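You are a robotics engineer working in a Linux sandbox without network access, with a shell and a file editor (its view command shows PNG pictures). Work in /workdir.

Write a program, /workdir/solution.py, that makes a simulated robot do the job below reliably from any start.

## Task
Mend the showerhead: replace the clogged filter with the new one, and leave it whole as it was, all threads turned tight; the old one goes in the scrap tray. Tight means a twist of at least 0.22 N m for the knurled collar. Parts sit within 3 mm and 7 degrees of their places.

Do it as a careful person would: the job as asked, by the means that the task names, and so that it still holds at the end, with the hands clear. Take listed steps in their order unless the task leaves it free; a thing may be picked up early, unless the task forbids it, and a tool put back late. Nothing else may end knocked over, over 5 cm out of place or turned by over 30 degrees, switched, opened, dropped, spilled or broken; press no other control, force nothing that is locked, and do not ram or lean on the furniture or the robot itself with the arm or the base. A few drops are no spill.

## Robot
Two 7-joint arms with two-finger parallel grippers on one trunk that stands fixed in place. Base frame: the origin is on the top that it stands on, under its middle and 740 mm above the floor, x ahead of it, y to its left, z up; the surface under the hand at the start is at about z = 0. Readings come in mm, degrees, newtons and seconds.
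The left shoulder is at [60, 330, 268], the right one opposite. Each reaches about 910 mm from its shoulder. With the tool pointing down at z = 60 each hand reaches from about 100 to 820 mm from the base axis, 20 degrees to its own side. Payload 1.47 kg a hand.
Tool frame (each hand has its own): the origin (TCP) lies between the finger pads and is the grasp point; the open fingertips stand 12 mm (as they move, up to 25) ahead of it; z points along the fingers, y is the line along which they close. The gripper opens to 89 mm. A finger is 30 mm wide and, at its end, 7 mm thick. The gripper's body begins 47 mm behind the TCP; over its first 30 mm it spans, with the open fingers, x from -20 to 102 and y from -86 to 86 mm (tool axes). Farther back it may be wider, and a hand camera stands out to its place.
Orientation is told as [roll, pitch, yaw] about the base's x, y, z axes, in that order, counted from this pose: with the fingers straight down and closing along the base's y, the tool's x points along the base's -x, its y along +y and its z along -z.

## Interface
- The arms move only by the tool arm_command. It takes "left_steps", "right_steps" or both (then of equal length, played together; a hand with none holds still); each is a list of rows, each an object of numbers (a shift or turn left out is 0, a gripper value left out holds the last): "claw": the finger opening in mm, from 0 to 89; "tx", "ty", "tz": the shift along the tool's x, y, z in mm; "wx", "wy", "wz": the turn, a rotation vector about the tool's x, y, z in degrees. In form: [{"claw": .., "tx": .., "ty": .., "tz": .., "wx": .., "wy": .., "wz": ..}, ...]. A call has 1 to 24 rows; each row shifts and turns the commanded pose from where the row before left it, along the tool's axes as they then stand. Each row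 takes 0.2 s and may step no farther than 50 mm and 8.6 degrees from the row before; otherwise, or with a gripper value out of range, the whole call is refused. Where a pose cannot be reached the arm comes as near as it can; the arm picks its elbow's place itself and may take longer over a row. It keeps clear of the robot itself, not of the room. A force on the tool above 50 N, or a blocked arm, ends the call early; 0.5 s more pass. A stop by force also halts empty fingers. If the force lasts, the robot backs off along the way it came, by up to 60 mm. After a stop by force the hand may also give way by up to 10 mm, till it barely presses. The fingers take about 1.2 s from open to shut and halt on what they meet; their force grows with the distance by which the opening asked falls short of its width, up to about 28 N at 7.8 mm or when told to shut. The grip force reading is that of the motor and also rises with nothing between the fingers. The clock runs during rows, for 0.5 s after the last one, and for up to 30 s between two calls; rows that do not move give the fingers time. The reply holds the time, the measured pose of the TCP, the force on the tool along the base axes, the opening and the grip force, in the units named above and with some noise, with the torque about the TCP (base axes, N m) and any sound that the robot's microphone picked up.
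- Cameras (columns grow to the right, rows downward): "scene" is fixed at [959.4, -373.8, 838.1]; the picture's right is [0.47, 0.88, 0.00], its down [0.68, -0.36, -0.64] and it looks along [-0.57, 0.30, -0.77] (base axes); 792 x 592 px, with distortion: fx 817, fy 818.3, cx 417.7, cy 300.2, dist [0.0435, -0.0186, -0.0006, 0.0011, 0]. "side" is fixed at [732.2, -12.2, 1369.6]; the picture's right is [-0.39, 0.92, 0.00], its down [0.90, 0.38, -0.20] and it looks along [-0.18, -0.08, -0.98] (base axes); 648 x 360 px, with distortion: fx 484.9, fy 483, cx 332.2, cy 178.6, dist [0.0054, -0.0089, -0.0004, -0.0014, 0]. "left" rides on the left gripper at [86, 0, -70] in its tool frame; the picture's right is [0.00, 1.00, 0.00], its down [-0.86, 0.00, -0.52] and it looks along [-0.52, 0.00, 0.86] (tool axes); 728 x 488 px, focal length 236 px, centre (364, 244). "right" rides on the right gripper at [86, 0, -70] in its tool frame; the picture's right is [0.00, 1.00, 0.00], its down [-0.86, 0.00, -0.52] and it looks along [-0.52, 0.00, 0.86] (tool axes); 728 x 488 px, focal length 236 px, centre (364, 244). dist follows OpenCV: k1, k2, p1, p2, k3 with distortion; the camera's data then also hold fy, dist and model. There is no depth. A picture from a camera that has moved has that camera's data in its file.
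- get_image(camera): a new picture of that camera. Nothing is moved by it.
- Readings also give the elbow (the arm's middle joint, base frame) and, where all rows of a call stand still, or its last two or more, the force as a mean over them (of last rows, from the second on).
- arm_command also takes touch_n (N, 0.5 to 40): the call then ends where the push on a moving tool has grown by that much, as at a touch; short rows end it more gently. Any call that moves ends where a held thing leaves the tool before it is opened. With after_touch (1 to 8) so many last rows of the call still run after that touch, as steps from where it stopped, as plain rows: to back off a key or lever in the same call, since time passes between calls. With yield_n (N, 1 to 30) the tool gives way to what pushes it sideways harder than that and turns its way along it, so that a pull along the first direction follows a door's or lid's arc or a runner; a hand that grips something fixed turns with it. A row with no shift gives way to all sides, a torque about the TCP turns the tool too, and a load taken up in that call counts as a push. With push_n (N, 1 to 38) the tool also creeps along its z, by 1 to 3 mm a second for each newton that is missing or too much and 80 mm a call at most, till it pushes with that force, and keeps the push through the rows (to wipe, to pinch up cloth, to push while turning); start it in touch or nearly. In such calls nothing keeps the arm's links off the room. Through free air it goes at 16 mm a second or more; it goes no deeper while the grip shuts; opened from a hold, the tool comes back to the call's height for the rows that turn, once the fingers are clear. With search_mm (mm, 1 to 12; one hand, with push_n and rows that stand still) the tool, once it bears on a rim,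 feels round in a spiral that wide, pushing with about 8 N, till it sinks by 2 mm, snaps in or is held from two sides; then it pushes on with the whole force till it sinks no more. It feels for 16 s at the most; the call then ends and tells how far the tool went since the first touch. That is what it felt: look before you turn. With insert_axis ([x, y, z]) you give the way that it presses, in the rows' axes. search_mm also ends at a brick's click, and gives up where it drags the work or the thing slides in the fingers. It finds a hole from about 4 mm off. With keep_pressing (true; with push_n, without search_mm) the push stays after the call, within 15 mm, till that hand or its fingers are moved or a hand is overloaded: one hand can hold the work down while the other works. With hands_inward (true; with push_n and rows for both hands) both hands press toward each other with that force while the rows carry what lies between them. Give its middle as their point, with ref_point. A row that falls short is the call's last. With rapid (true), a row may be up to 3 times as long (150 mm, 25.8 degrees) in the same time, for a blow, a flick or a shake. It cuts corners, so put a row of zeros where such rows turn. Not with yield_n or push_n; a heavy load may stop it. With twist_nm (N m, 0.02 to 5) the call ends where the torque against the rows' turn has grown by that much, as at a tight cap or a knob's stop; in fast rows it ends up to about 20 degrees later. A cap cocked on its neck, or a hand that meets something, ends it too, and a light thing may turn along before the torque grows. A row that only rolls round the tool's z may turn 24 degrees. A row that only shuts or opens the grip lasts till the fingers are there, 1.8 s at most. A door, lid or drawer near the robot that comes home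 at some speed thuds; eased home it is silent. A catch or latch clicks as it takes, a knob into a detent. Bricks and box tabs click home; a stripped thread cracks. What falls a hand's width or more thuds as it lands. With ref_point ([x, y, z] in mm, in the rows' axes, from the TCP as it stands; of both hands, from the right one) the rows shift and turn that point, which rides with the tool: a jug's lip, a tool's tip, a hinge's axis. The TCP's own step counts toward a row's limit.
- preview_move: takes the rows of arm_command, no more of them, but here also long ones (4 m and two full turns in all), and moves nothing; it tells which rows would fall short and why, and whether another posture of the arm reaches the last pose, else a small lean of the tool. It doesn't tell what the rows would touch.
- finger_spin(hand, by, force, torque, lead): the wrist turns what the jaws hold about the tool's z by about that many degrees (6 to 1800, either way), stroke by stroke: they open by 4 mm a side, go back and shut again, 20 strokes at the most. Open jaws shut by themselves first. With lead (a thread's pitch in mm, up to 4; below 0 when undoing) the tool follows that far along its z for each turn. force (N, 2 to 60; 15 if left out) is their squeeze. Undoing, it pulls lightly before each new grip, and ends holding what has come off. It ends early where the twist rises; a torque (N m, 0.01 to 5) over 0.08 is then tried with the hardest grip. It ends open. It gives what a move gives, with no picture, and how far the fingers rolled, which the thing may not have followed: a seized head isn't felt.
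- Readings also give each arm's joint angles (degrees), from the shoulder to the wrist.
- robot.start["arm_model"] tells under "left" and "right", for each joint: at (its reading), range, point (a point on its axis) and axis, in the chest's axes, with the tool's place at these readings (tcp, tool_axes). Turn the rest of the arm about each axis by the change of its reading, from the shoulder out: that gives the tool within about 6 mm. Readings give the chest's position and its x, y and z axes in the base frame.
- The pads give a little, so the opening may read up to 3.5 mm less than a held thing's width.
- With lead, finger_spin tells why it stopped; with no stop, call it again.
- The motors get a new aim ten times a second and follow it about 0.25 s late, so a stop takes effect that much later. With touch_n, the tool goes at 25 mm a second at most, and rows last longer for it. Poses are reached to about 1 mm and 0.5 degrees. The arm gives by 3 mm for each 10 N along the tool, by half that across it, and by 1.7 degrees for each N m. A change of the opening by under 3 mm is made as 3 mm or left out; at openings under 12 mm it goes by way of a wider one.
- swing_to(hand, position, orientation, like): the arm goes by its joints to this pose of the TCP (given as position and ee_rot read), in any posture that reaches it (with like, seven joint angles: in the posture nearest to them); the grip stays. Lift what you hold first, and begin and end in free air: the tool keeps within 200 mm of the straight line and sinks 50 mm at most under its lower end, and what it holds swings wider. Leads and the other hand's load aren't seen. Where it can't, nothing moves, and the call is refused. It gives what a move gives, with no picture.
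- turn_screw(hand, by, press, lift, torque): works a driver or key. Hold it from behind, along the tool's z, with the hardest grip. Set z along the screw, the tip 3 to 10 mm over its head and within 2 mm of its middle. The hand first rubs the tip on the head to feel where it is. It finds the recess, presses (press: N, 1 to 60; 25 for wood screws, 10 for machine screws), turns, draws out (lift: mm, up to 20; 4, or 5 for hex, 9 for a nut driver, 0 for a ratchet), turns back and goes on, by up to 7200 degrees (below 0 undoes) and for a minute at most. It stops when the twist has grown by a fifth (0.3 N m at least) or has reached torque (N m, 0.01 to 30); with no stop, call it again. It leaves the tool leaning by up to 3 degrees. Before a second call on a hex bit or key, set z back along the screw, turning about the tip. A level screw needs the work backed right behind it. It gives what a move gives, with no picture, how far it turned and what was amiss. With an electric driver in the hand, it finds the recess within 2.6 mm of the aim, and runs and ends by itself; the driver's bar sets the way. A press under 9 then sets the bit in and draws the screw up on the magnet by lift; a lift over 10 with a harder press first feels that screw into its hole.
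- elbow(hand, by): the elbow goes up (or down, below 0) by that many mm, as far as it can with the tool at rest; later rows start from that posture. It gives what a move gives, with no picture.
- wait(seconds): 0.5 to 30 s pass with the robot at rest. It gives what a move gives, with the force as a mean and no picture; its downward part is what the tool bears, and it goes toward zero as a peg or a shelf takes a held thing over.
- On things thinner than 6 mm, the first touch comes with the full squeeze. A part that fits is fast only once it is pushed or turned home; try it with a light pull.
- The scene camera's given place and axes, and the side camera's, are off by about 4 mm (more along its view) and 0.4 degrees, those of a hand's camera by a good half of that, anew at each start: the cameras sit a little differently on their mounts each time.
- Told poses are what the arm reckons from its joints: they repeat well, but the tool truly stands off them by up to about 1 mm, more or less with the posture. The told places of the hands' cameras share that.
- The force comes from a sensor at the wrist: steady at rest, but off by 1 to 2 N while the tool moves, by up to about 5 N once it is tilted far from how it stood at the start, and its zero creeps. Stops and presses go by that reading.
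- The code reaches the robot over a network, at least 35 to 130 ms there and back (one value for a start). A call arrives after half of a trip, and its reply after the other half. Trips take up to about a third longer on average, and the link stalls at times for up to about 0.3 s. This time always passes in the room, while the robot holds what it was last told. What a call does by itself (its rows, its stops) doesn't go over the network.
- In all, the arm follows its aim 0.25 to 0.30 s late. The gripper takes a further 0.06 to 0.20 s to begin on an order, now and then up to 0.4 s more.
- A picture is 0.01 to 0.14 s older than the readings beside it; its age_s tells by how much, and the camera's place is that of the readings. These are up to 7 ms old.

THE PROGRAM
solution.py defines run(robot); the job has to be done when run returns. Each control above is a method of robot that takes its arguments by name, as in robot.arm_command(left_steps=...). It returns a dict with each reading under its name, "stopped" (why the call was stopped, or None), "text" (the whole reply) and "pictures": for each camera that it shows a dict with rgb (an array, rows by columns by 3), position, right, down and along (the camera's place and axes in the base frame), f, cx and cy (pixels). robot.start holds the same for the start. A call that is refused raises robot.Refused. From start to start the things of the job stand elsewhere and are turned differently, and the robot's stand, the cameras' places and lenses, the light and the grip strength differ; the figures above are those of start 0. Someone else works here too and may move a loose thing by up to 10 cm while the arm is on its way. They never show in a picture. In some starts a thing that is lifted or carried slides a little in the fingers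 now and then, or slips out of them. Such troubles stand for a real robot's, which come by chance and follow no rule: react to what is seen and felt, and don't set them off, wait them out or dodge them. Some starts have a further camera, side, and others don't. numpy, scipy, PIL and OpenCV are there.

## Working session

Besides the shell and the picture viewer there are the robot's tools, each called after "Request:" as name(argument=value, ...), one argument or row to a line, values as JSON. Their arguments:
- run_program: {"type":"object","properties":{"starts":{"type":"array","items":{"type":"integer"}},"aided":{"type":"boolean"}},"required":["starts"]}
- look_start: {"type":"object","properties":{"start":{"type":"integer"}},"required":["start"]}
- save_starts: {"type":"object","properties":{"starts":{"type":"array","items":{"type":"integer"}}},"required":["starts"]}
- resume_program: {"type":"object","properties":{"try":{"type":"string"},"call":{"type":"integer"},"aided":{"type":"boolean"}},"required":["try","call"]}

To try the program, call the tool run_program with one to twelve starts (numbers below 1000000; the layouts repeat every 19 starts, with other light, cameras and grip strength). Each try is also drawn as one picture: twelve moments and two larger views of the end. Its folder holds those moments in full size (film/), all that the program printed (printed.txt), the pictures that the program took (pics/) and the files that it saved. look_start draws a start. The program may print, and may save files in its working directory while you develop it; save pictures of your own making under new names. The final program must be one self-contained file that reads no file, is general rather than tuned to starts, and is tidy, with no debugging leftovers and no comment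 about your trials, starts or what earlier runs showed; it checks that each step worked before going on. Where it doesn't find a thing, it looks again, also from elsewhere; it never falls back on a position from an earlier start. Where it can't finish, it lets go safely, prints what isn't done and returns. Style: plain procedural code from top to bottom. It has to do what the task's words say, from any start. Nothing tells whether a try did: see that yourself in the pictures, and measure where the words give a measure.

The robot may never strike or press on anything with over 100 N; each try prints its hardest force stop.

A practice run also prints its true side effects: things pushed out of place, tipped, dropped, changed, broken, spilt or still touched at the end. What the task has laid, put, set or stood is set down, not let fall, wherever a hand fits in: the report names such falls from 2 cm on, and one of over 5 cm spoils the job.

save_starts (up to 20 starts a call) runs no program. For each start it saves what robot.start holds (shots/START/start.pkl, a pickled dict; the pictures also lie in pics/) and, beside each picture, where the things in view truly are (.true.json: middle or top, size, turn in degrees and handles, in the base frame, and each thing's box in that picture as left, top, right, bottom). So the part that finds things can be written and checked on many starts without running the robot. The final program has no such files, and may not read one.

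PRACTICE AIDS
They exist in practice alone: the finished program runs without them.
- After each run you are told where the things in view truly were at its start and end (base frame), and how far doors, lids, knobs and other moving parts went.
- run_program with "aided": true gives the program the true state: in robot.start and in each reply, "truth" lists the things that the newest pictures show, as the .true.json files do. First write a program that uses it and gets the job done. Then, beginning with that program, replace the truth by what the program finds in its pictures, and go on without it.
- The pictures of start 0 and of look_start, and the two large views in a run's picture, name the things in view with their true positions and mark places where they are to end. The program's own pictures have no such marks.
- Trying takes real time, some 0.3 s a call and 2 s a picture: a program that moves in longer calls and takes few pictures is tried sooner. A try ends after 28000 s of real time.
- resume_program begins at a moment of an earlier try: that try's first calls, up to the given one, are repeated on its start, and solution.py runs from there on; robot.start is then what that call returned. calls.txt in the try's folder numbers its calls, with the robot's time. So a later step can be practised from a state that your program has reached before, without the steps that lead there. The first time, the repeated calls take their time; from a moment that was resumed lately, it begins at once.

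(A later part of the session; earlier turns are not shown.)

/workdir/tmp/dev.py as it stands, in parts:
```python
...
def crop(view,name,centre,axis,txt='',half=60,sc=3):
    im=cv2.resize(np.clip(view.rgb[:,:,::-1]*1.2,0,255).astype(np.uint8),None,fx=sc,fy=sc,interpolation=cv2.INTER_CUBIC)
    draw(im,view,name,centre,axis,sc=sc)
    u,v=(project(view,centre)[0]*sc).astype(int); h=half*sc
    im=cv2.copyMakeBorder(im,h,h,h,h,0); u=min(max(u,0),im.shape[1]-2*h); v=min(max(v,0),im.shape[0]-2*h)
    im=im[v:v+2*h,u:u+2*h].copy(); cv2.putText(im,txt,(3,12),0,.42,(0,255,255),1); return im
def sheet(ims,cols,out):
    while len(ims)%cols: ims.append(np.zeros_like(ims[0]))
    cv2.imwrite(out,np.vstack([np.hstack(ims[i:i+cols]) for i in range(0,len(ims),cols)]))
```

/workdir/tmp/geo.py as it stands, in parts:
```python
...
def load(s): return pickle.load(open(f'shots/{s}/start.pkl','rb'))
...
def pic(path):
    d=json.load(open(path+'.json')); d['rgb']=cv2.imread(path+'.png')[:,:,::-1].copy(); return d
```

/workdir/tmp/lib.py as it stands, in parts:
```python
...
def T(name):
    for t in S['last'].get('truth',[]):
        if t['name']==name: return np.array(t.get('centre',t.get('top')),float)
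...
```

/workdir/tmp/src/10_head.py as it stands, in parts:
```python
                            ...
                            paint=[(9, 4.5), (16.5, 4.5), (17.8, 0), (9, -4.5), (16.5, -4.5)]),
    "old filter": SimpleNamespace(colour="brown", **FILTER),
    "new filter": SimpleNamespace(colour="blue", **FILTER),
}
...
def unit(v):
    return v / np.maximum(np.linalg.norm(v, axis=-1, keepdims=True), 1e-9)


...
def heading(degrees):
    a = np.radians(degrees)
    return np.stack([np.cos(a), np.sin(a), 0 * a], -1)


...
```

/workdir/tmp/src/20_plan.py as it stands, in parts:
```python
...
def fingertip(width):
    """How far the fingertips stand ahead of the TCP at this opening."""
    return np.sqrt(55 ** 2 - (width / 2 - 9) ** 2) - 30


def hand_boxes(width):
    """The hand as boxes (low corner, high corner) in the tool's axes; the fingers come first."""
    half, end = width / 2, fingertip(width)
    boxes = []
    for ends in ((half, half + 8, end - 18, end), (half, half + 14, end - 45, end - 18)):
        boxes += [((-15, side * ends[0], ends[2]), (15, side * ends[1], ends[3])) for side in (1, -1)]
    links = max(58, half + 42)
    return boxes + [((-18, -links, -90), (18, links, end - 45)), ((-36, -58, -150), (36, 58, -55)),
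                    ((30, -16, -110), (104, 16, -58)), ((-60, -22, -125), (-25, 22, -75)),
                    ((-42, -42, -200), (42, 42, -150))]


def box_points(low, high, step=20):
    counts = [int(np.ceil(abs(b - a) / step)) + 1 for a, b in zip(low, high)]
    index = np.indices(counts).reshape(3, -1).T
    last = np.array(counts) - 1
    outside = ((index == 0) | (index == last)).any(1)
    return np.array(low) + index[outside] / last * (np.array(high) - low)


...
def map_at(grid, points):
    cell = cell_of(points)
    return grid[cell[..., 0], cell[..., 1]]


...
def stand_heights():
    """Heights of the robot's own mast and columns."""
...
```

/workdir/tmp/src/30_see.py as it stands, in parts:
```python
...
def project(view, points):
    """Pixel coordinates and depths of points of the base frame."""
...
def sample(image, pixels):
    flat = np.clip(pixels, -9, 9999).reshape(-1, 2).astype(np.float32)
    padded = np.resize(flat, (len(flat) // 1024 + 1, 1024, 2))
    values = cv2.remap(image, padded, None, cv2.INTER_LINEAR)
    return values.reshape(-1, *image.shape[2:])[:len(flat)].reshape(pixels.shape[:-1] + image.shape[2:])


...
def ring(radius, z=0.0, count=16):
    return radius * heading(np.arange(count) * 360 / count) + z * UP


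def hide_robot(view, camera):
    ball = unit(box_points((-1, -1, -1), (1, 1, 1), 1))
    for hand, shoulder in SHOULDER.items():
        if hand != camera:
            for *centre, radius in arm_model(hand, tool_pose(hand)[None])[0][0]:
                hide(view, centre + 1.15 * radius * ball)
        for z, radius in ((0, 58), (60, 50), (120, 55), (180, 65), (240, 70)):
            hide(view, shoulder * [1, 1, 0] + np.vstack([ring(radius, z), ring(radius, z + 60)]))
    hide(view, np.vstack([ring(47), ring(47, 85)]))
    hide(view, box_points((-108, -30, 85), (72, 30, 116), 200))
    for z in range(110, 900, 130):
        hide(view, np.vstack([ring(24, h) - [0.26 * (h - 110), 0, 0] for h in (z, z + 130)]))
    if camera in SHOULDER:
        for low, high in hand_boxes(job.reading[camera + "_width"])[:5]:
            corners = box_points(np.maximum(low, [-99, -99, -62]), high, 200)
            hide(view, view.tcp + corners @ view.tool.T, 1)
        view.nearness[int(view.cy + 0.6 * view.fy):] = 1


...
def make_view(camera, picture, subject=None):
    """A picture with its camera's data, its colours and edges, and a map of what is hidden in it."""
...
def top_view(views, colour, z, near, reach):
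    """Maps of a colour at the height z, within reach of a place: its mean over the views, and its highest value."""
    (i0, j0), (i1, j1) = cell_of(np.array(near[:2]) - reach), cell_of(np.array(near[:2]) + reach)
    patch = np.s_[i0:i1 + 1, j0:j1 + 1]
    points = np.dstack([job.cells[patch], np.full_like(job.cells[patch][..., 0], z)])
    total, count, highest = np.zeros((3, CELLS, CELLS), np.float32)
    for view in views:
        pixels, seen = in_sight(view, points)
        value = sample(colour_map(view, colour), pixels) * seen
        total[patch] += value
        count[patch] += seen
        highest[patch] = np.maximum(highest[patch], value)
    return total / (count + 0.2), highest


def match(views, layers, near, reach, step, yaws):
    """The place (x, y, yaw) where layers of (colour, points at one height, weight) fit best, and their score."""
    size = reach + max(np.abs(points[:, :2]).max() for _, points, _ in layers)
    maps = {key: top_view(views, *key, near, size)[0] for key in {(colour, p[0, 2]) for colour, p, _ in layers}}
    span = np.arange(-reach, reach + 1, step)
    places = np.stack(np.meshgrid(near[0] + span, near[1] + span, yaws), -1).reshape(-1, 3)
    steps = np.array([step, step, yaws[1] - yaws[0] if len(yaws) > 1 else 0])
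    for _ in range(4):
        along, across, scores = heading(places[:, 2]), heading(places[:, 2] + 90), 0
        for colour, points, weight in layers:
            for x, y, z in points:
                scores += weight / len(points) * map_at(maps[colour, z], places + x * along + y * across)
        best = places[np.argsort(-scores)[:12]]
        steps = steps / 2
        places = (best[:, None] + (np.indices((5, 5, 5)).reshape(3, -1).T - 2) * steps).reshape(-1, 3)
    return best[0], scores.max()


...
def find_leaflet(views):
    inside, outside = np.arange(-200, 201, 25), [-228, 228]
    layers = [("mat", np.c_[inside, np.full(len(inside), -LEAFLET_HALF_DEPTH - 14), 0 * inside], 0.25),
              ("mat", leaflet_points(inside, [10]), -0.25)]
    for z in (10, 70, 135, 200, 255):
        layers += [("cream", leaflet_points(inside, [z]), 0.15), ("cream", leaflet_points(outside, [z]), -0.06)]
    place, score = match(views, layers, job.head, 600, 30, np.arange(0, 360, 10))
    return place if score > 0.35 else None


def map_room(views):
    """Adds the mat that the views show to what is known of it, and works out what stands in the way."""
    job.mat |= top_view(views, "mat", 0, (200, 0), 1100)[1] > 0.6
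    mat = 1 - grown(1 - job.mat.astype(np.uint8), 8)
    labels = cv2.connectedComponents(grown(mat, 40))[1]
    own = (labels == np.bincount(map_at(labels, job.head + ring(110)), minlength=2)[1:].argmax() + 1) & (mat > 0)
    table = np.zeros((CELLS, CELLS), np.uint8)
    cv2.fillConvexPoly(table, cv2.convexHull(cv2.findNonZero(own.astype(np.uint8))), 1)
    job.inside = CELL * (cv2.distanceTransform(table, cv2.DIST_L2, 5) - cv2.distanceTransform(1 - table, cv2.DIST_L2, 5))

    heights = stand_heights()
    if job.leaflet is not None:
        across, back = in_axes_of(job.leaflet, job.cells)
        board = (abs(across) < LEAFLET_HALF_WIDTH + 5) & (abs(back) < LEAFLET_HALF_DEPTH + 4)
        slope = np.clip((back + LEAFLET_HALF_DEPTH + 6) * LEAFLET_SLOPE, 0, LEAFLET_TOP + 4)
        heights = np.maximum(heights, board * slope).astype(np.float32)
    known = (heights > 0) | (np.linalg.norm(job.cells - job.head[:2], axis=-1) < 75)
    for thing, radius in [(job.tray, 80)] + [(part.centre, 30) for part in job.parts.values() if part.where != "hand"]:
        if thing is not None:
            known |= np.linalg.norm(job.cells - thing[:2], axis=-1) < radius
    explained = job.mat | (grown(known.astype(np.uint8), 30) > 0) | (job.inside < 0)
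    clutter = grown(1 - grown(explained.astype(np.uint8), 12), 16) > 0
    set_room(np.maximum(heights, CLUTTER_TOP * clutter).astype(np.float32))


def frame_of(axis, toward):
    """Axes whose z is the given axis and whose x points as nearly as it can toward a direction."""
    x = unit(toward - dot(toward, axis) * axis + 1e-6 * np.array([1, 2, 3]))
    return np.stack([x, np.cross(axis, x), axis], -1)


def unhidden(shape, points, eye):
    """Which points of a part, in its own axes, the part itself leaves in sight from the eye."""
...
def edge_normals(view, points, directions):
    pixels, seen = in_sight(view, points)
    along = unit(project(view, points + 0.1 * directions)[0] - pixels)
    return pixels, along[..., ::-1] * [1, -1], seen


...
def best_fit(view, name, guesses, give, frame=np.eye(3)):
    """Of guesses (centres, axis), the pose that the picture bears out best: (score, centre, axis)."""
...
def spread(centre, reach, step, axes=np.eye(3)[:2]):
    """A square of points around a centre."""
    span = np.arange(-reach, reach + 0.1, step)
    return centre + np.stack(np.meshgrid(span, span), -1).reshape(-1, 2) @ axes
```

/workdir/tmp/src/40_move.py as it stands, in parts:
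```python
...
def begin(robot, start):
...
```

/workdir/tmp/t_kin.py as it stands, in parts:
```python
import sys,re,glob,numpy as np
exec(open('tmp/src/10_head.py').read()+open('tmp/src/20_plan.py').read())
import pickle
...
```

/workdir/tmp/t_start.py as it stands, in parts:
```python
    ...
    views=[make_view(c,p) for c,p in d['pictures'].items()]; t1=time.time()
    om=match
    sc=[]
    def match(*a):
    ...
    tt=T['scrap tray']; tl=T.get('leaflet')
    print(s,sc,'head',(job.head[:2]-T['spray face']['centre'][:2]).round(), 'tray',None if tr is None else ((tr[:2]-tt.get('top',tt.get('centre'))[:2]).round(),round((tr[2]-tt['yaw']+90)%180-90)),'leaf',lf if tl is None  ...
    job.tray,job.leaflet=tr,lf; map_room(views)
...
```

View /workdir/tmp/a.png

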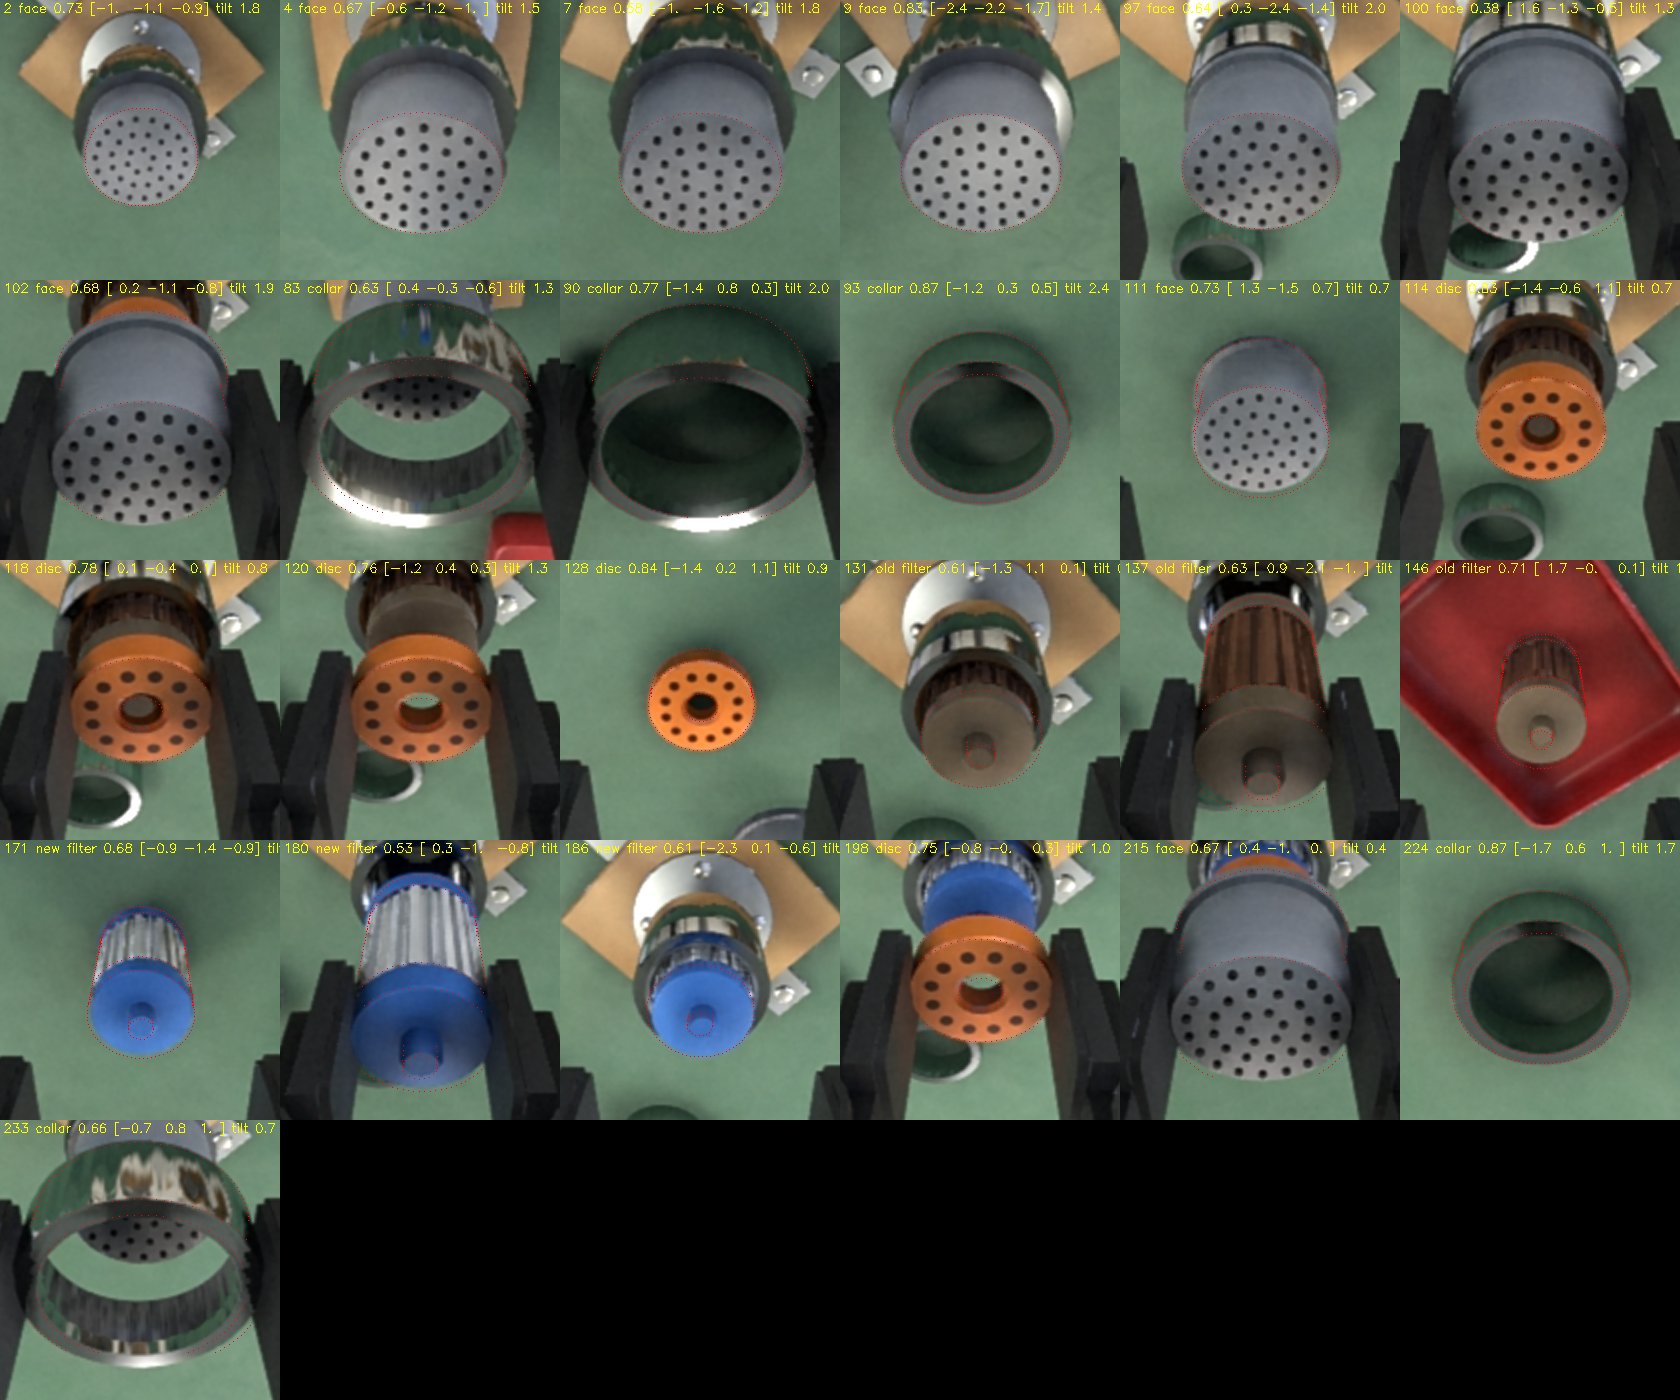

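```bash
cd /workdir; cat > tmp/t_mask.py <<'E'
exec(open('tmp/dev.py').read())
d=geo.load(0); begin(None,d)
def V(run,n,w):
    p=geo.pic(f'runs/{run}/pics/{n:03d}_right'); job.reading['right_width']=w
    return make_view('right',p)
def show(v):
    im=v.rgb[:,:,::-1].copy()*1.4; im[v.nearness>0]=im[v.nearness>0]*.7+[0,0,70]; return np.clip(im,0,255).astype(np.uint8)
ims=[show(V(*a)) for a in (('007_start0',4,89),('007_start0',83,57),('007_start0',102,44),('008_start0',180,34))]
sheet(ims,2,'tmp/a.png')
d=geo.load(8); begin(None,d)
ims=[cv2.resize(show(make_view(c,p)),(728,520)) for c,p in d['pictures'].items()]
sheet(ims,2,'tmp/b.png')
E
python3 tmp/t_mask.py
```

```text
(no output)
```

View /workdir/tmp/a.png

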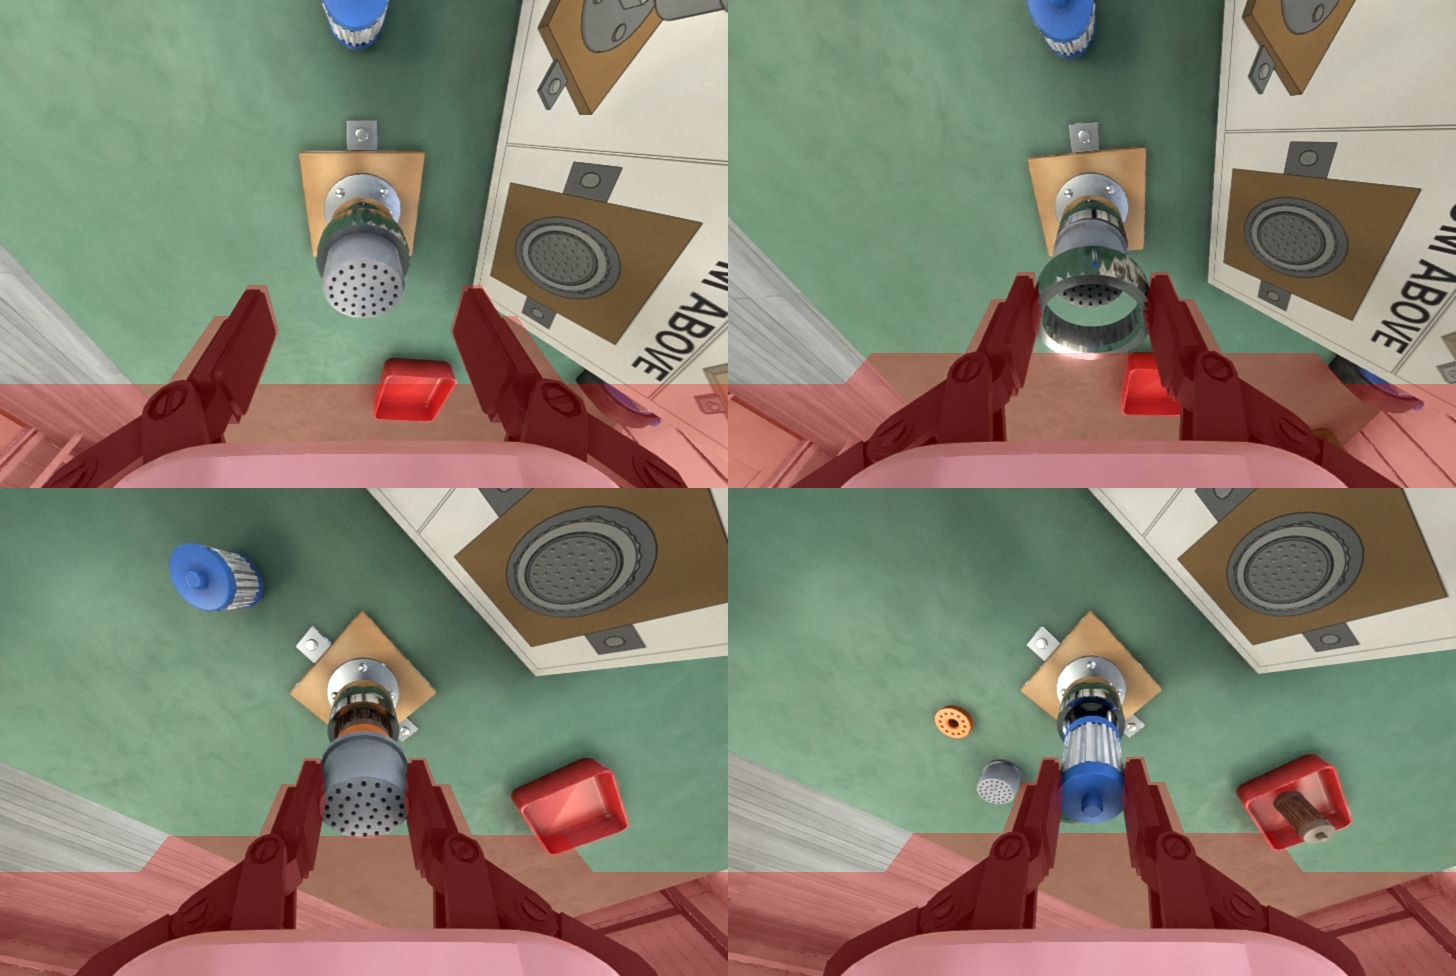

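View /workdir/tmp/b.png

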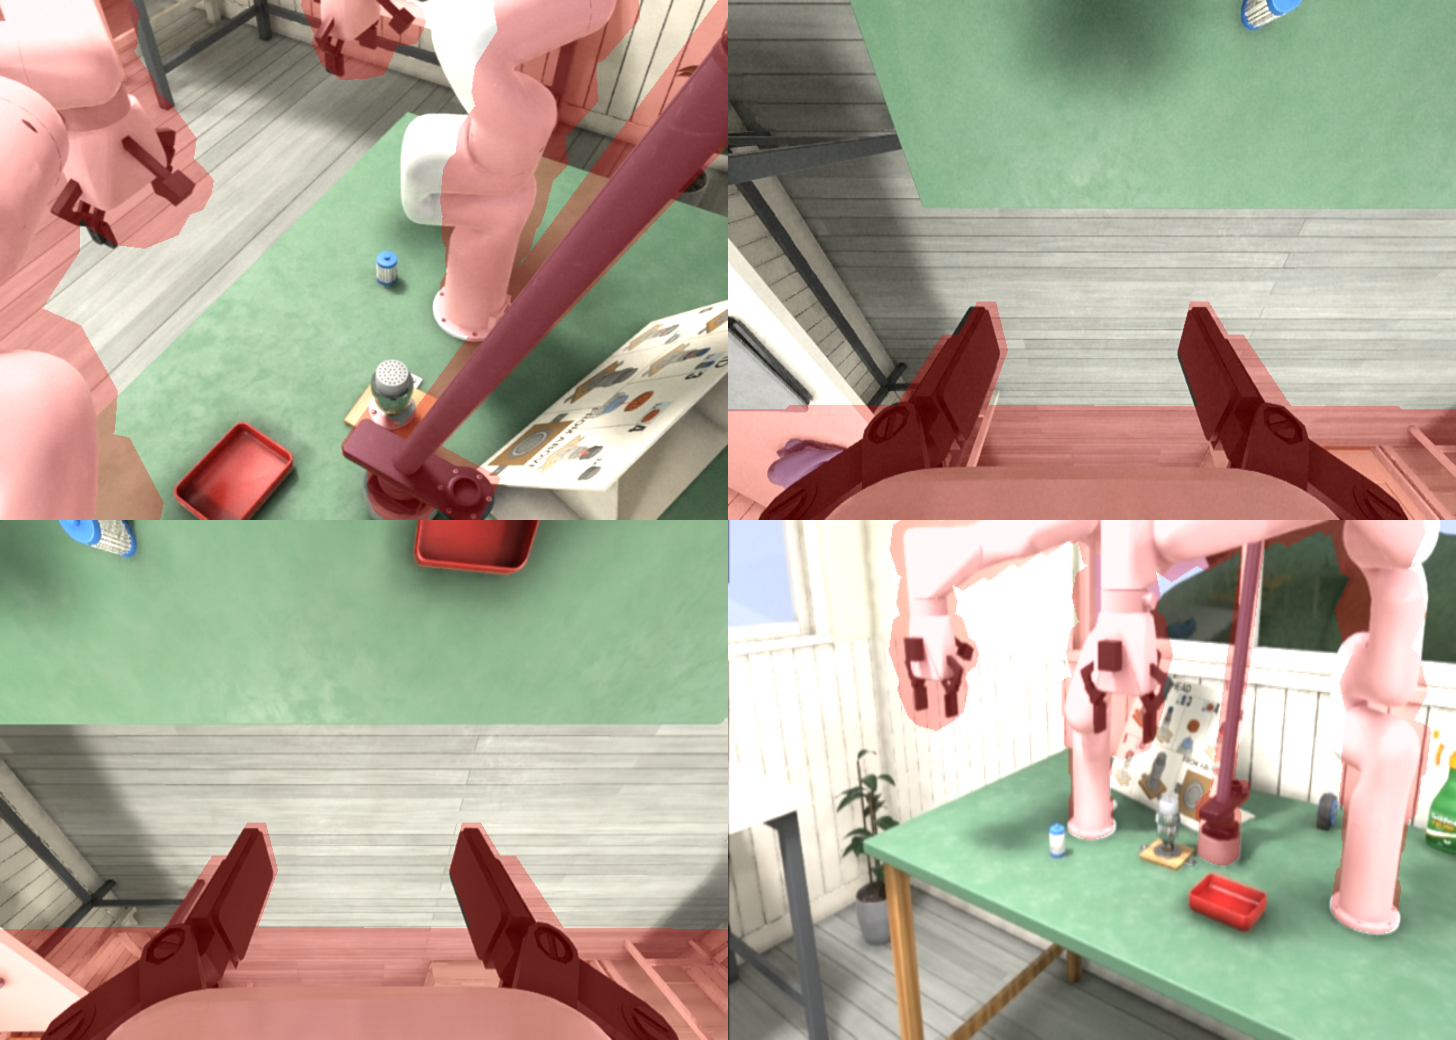

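```bash
cd /workdir; python3 - <<'E'
s=open('tmp/src/20_plan.py').read()
a=s.index('def hand_boxes'); b=s.index('def box_points')
s=s[:a]+'''def hand_boxes(width):
    """The hand as boxes (low corner, high corner) in the tool's axes: four for the fingers, two for their links."""
    half, end = width / 2, fingertip(width)
    boxes = []
    for x, inner, outer, back, front in ((15, half, half + 8, end - 18, end), (15, half, half + 14, end - 45, end - 18),
                                         (18, half * 0.8, max(58, half + 42), -90, end - 45)):
        boxes += [((-x, side * inner, back), (x, side * outer, front)) for side in (1, -1)]
    return boxes + [((-36, -58, -150), (36, 58, -55)), ((30, -16, -110), (104, 16, -58)),
                    ((-60, -22, -125), (-25, 22, -75)), ((-42, -42, -200), (42, 42, -150))]


'''+s[b:]
open('tmp/src/20_plan.py','w').write(s)
s=open('tmp/src/30_see.py').read()
s=s.replace('''hand_boxes(job.reading[camera + "_width"])[:5]''','''hand_boxes(job.reading[camera + "_width"])[:6]''').replace("0.6 * view.fy","0.77 * view.fy")
s=s.replace("return total / (count + 0.2), highest","return (total + 0.06) / (count + 0.2), highest")
s=s.replace('''    steps = np.array([step, step, yaws[1]''','''    places = places[map_at(job.inside, places) > 30]
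    steps = np.array([step, step, yaws[1]''')
s=s.replace('''def map_room(views):
    """Adds the mat that the views show to what is known of it, and works out what stands in the way."""
''','''def map_table(views):
    """Adds the mat that the views show to what is known of it, and maps how far inside its outline each cell lies."""
''')
s=s.replace('''    own = (labels == np.bincount(map_at(labels, job.head + ring(110)), minlength=2)[1:].argmax() + 1) & (mat > 0)
''','''    own = (labels == np.bincount(labels[mat > 0]).argmax()) & (mat > 0)
''')
s=s.replace('''cv2.DIST_L2, 5))

    heights = stand_heights()''','''cv2.DIST_L2, 5))


def map_obstacles():
    """Works out what stands in the way; where neither mat nor a known thing was seen, something tall may stand."""
    heights = stand_heights()''')
s=s.replace('''    known = (heights > 0) | (np.linalg.norm(job.cells - job.head[:2], axis=-1) < 75)
    for thing, radius in [(job.tray, 80)] + [(part.centre, 30) for part in job.parts.values() if part.where != "hand"]:
''','''    known = heights > 0
    parts = [(part.centre, 30) for part in job.parts.values() if part.where == "table"]
    for thing, radius in [(job.head, 75), (job.tray, 80)] + parts:
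''')
s=s.replace("place, score = match(views, layers, job.head, 600, 30,","place, score = match(views, layers, (200, 0), 750, 30,")
open('tmp/src/30_see.py','w').write(s)
s=open('tmp/t_start.py').read()
s=s.replace("    om=match\n","    om=match; map_table(views)\n").replace("map_room(views)","map_obstacles()").replace("'head',(job.head","'head',None if job.head is None else (job.head")
open('tmp/t_start.py','w').write(s)
E
NOSIDE=1 python3 tmp/t_start.py 1 6 8 11 12 17;python3 tmp/t_start.py 8
cat > tmp/t_dims.py <<'E'
exec(open('tmp/dev.py').read())
d=geo.load(0); begin(None,d)
def V(run,n,w):
    p=geo.pic(f'runs/{run}/pics/{n:03d}_right'); job.reading['right_width']=w
    return make_view('right',p)
def dots(v,c,R):
    g=v.rgb[...,1]; bh=cv2.morphologyEx(g,cv2.MORPH_BLACKHAT,np.ones((11,11),np.uint8))/(g+1)
    m=np.zeros(g.shape,np.uint8); cv2.fillConvexPoly(m,project(v,c+ring(R,0,32))[0].astype(np.int32),1)
    bh=cv2.morphologyEx(g,cv2.MORPH_BLACKHAT,np.ones((11,11),np.uint8))*m
    n,l,st,_=cv2.connectedComponentsWithStats((bh>.4*bh.max()).astype(np.uint8)); out=[]
    for i in range(1,n):
        yy,xx=np.nonzero(l==i); w=bh[yy,xx]-.35*bh.max(); out.append([(xx*w).sum()/w.sum(),(yy*w).sum()/w.sum()])
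    return np.array(out)
def back(v,uv,z,shift):
    r=np.c_[(uv[:,0]-v.cx)/v.fx,(uv[:,1]-v.cy)/v.fy,np.ones(len(uv))]@v.axes; e=v.eye+v.tool@shift
    return e+r*((z-e[2])/r[:,2])[:,None]
vs=[V('007_start0',n,89) for n in (2,4,7,9)]
D=[dots(v,np.array([399.5,-76,110.5]),20) for v in vs]; print([len(x) for x in D])
def res(p):
    out=[]
    for v,uv in zip(vs,D):
        r=np.linalg.norm(back(v,uv,111.5,p[2:5])[:,:2]-p[:2],axis=1); R=np.r_[0,p[5:8]]; e=r[:,None]-R; out.append(e[np.arange(len(r)),abs(e).argmin(1)])
    return np.concatenate(out)
r=least_squares(res,[400,-75,0,1,-1,5.2,11.3,17.2],loss='soft_l1',f_scale=.2); print(r.x.round(2),res(r.x).std())
for v,uv in zip(vs,D):
    P=back(v,uv,111.5,r.x[2:5]); print(P.mean(0).round(2))
E
python3 tmp/t_dims.py
```

```text
1 [0.8, 0.59, 0.74] head [-5. -8.] tray (array([ 1., -3.]), 1) leaf (array([-4., -2.]), 0) 0.5 2.4
6 [0.69, 0.32, 0.74] head [2. 5.] tray (array([5., 5.]), 0) leaf (array([3., 2.]), -1) 0.6 2.8
8 [0.53, 0.38, 0.28] head [4. 5.] tray (array([-2., -9.]), 4) leaf None 0.6 2.0
11 [0.76, 0.19, 0.7] head [5. 1.] tray None leaf (array([2., 0.]), 0) 0.5 2.7
12 [0.72, 0.43, 0.69] head [2. 8.] tray (array([-2., 20.]), 2) leaf (array([-8., -1.]), 0) 0.5 2.8
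17 [0.54, 0.44, 0.61] head [-2. -1.] tray (array([ 1., -2.]), 0) leaf (array([-6.,  4.]), 0) 0.6 3.0
8 [0.69, 0.39, 0.47] head [4. 5.] tray (array([-2.,  1.]), -1) leaf [-216.25 -221.25   71.25] 0.7 3.5
[36, 36, 36, 36]
[ 3.9864e+02 -7.5730e+01  3.4000e-01 -4.0000e-02  6.0000e-01  5.0500e+00
  1.1070e+01  1.7060e+01] 0.11736769604705047
[398.53 -75.84 111.5 ]
[398.69 -75.7  111.5 ]
[398.71 -75.58 111.5 ]
[398.63 -75.78 111.5 ]
```

```bash
cd /workdir; cat > tmp/t_dims2.py <<'E'
exec(open('tmp/dev.py').read())
d=geo.load(0); begin(None,d); job.mount_error['right']=np.array([.34,-.04,.6])
def V(run,n,w):
    p=geo.pic(glob.glob(f'runs/{run:03d}*/pics/{n:03d}_right.png')[0][:-4]); job.reading['right_width']=w
    return make_view('right',p)
H=np.array([398.6,-75.7])
C={'face':[(7,97,62,96.2,1),(7,100,44,96.2,1),(7,102,44,None,20),(7,107,44,15.2,0),(7,111,62,15.2,0),(8,207,62,15.2,0),(8,211,44,15.2,0),(8,215,44,None,20),(8,221,62,96.2,1)],
'collar':[(7,83,57,None,14),(7,90,57,10.2,0),(7,93,76,10.2,0),(8,224,76,10.2,0),(8,228,57,10.2,0),(8,233,57,None,14)],
'disc':[(7,114,54,101.5,1),(7,118,35,101.5,1),(7,120,35,None,20),(7,124,35,4.5,0),(7,128,54,4.5,0),(8,189,54,4.5,0),(8,193,35,4.5,0),(8,198,35,None,20)],
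'new filter':[(8,171,54,30,0),(8,176,34,30,0),(8,180,34,None,33),(7,154,54,30,0)],
'old filter':[(7,137,34,None,33),(7,139,34,None,33),(7,143,34,34,0),(7,146,54,34,0)]}
ims=[]
for name,cs in C.items():
    sh=SHAPES[name]; job.parts[name].where='lost'; items=[]
    for run,n,w,z,k in cs:
        v=V(run,n,w); c0=v.tcp+v.tool@np.array([0,0,k]) if z is None else np.r_[v.tcp[:2],z]
        sc,c,ax=best_fit(v,name,[(spread(c0,9,1.5),UP)],[3,3,3 if z is None else .05,.01,.01,0]); items.append([v,c,z,n])
    for label in ('ring','solid'):
      for i,e in enumerate(sh.rings if label=='ring' else sh.solids):
        best=[]
        for dr in np.arange(-2,2.01,.2):
          for dz in (np.arange(-3,3.01,.3) if label=='ring' else [0]):
            tot=0;cnt=0
            for v,c,z,n in items:
                fr=frame_of(UP,v.eye-c); eye=(v.eye-c)@fr
                if label=='ring':
                    P0=ring(e[0],e[1],60); P=ring(e[0]+dr,e[1]+dz,60); T=unit(np.cross(UP,P))
                else:
                    g=np.degrees(np.arccos(e[0]/eye[0])); hs=np.linspace(e[1]+.5,e[2]-.5,15)[:,None]*UP
                    P0=np.vstack([e[0]*heading(s*g)+hs for s in(1,-1)]); P=np.vstack([(e[0]+dr)*heading(s*g)+hs for s in(1,-1)]); T=UP+0*P
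                ok=unhidden(sh,P0,eye); uv,nn,seen=edge_normals(v,c+P@fr.T,T@fr.T)
                g=np.linalg.norm(sample(v.rgb,uv+.5*nn)-sample(v.rgb,uv-.5*nn),axis=-1); ok&=seen
                tot+=(g/(g+25))[ok].sum(); cnt+=ok.sum()
            best.append((round(tot/max(cnt,1),3),round(e[0]+dr,1),round(e[1]+dz,1)))
        best.sort(reverse=True); print(name,label,e,cnt,[tuple(map(float,b)) for b in best[:4]])
    for v,c,z,n in items[:5]: ims.append(crop(v,name,c,UP,f'{n} {((c-v.tcp)@v.tool).round(1)}',half=65,sc=3))
sheet(ims[:12],4,'tmp/a.png');sheet(ims[12:],4,'tmp/b.png')
E
python3 tmp/t_dims2.py
```

```text
face ring (21.5, 15.2) 418 [(0.302, 22.3, 12.8), (0.301, 22.1, 12.8), (0.3, 22.1, 13.1), (0.3, 21.9, 13.1)]
face ring (24.5, -15.2) 256 [(0.377, 24.7, -14.6), (0.375, 24.7, -14.3), (0.375, 24.5, -14.9), (0.375, 24.5, -15.2)]
face ring (19, -15.2) 0 [(0.0, 21.0, -12.2), (0.0, 21.0, -12.5), (0.0, 21.0, -12.8), (0.0, 21.0, -13.1)]
face solid (22, -12.7, 15.2) 136 [(0.327, 22.0, -12.7), (0.325, 22.2, -12.7), (0.306, 22.4, -12.7), (0.3, 21.8, -12.7)]
face solid (24.5, -15.2, -12.7) 204 [(0.424, 24.7, -15.2), (0.41, 24.5, -15.2), (0.409, 24.9, -15.2), (0.377, 24.3, -15.2)]
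collar ring (27.8, 10.2) 269 [(0.431, 27.4, 10.8), (0.426, 27.2, 10.8), (0.419, 27.4, 10.5), (0.407, 27.2, 10.5)]
collar ring (23.7, 10.2) 298 [(0.487, 22.5, 10.5), (0.484, 22.3, 10.5), (0.481, 22.5, 10.8), (0.48, 22.3, 10.8)]
collar ring (27.8, -10.2) 149 [(0.388, 28.2, -9.6), (0.386, 28.4, -9.0), (0.385, 28.4, -9.3), (0.384, 28.2, -9.3)]
collar ring (23.7, -10.2) 0 [(0.0, 25.7, -7.2), (0.0, 25.7, -7.5), (0.0, 25.7, -7.8), (0.0, 25.7, -8.1)]
collar solid (28, -10.2, 10.2) 72 [(0.316, 28.8, -10.2), (0.311, 29.0, -10.2), (0.305, 28.6, -10.2), (0.285, 29.2, -10.2)]
disc ring (17.8, 4.5) 352 [(0.565, 18.0, 4.2), (0.559, 18.2, 4.2), (0.551, 18.0, 3.9), (0.546, 18.2, 3.9)]
disc ring (5.5, 4.5) 480 [(0.63, 5.5, 3.3), (0.626, 5.5, 3.0), (0.614, 5.3, 3.3), (0.609, 5.7, 3.0)]
disc ring (17.8, -4.5) 188 [(0.508, 18.0, -4.2), (0.507, 18.2, -3.9), (0.505, 18.2, -3.6), (0.503, 18.0, -3.9)]
disc ring (5.5, -4.5) 0 [(0.0, 7.5, -1.5), (0.0, 7.5, -1.8), (0.0, 7.5, -2.1), (0.0, 7.5, -2.4)]
disc solid (17.8, -4.5, 4.5) 90 [(0.616, 18.0, -4.5), (0.607, 18.2, -4.5), (0.593, 17.8, -4.5), (0.572, 18.4, -4.5)]
new filter ring (17.8, 23) 184 [(0.342, 17.2, 20.0), (0.342, 17.0, 20.0), (0.339, 17.0, 20.3), (0.337, 17.2, 20.3)]
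new filter ring (17.8, 14) 95 [(0.448, 18.4, 17.0), (0.446, 18.2, 16.7), (0.446, 18.2, 16.4), (0.444, 18.4, 16.7)]
new filter ring (17.8, -24) 124 [(0.479, 17.8, -21.9), (0.478, 17.8, -22.2), (0.474, 18.0, -21.6), (0.474, 17.8, -22.5)]
new filter ring (17.8, -30) 124 [(0.412, 15.8, -27.0), (0.411, 15.8, -27.3), (0.411, 15.8, -27.9), (0.41, 15.8, -27.6)]
new filter ring (4, 30) 240 [(0.253, 3.8, 27.6), (0.253, 3.8, 27.3), (0.252, 4.8, 29.1), (0.25, 4.0, 27.6)]
new filter solid (17.8, -30, 23) 91 [(0.493, 17.6, -30.0), (0.49, 17.4, -30.0), (0.476, 17.8, -30.0), (0.463, 17.2, -30.0)]
new filter solid (4, 23, 30) 120 [(0.29, 5.0, 23.0), (0.274, 5.2, 23.0), (0.268, 4.8, 23.0), (0.26, 3.4, 23.0)]
old filter ring (17.8, 23) 158 [(0.338, 16.8, 22.4), (0.335, 16.6, 22.7), (0.334, 16.6, 23.0), (0.334, 16.6, 22.4)]
old filter ring (17.8, 14) 80 [(0.252, 16.4, 13.1), (0.249, 17.2, 15.2), (0.249, 16.2, 12.8), (0.248, 17.0, 14.9)]
old filter ring (17.8, -24) 124 [(0.373, 17.6, -21.6), (0.372, 17.8, -21.3), (0.368, 17.6, -21.9), (0.367, 17.8, -21.0)]
old filter ring (17.8, -30) 124 [(0.369, 17.6, -32.4), (0.369, 17.6, -32.7), (0.367, 17.4, -33.0), (0.366, 17.6, -33.0)]
old filter ring (4, 30) 240 [(0.282, 3.8, 28.8), (0.28, 4.0, 28.5), (0.28, 3.8, 29.1), (0.279, 4.0, 28.8)]
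old filter solid (17.8, -30, 23) 74 [(0.459, 17.4, -30.0), (0.456, 17.6, -30.0), (0.441, 17.2, -30.0), (0.433, 17.8, -30.0)]
old filter solid (4, 23, 30) 120 [(0.353, 4.0, 23.0), (0.349, 3.8, 23.0), (0.338, 4.2, 23.0), (0.31, 3.6, 23.0)]
```

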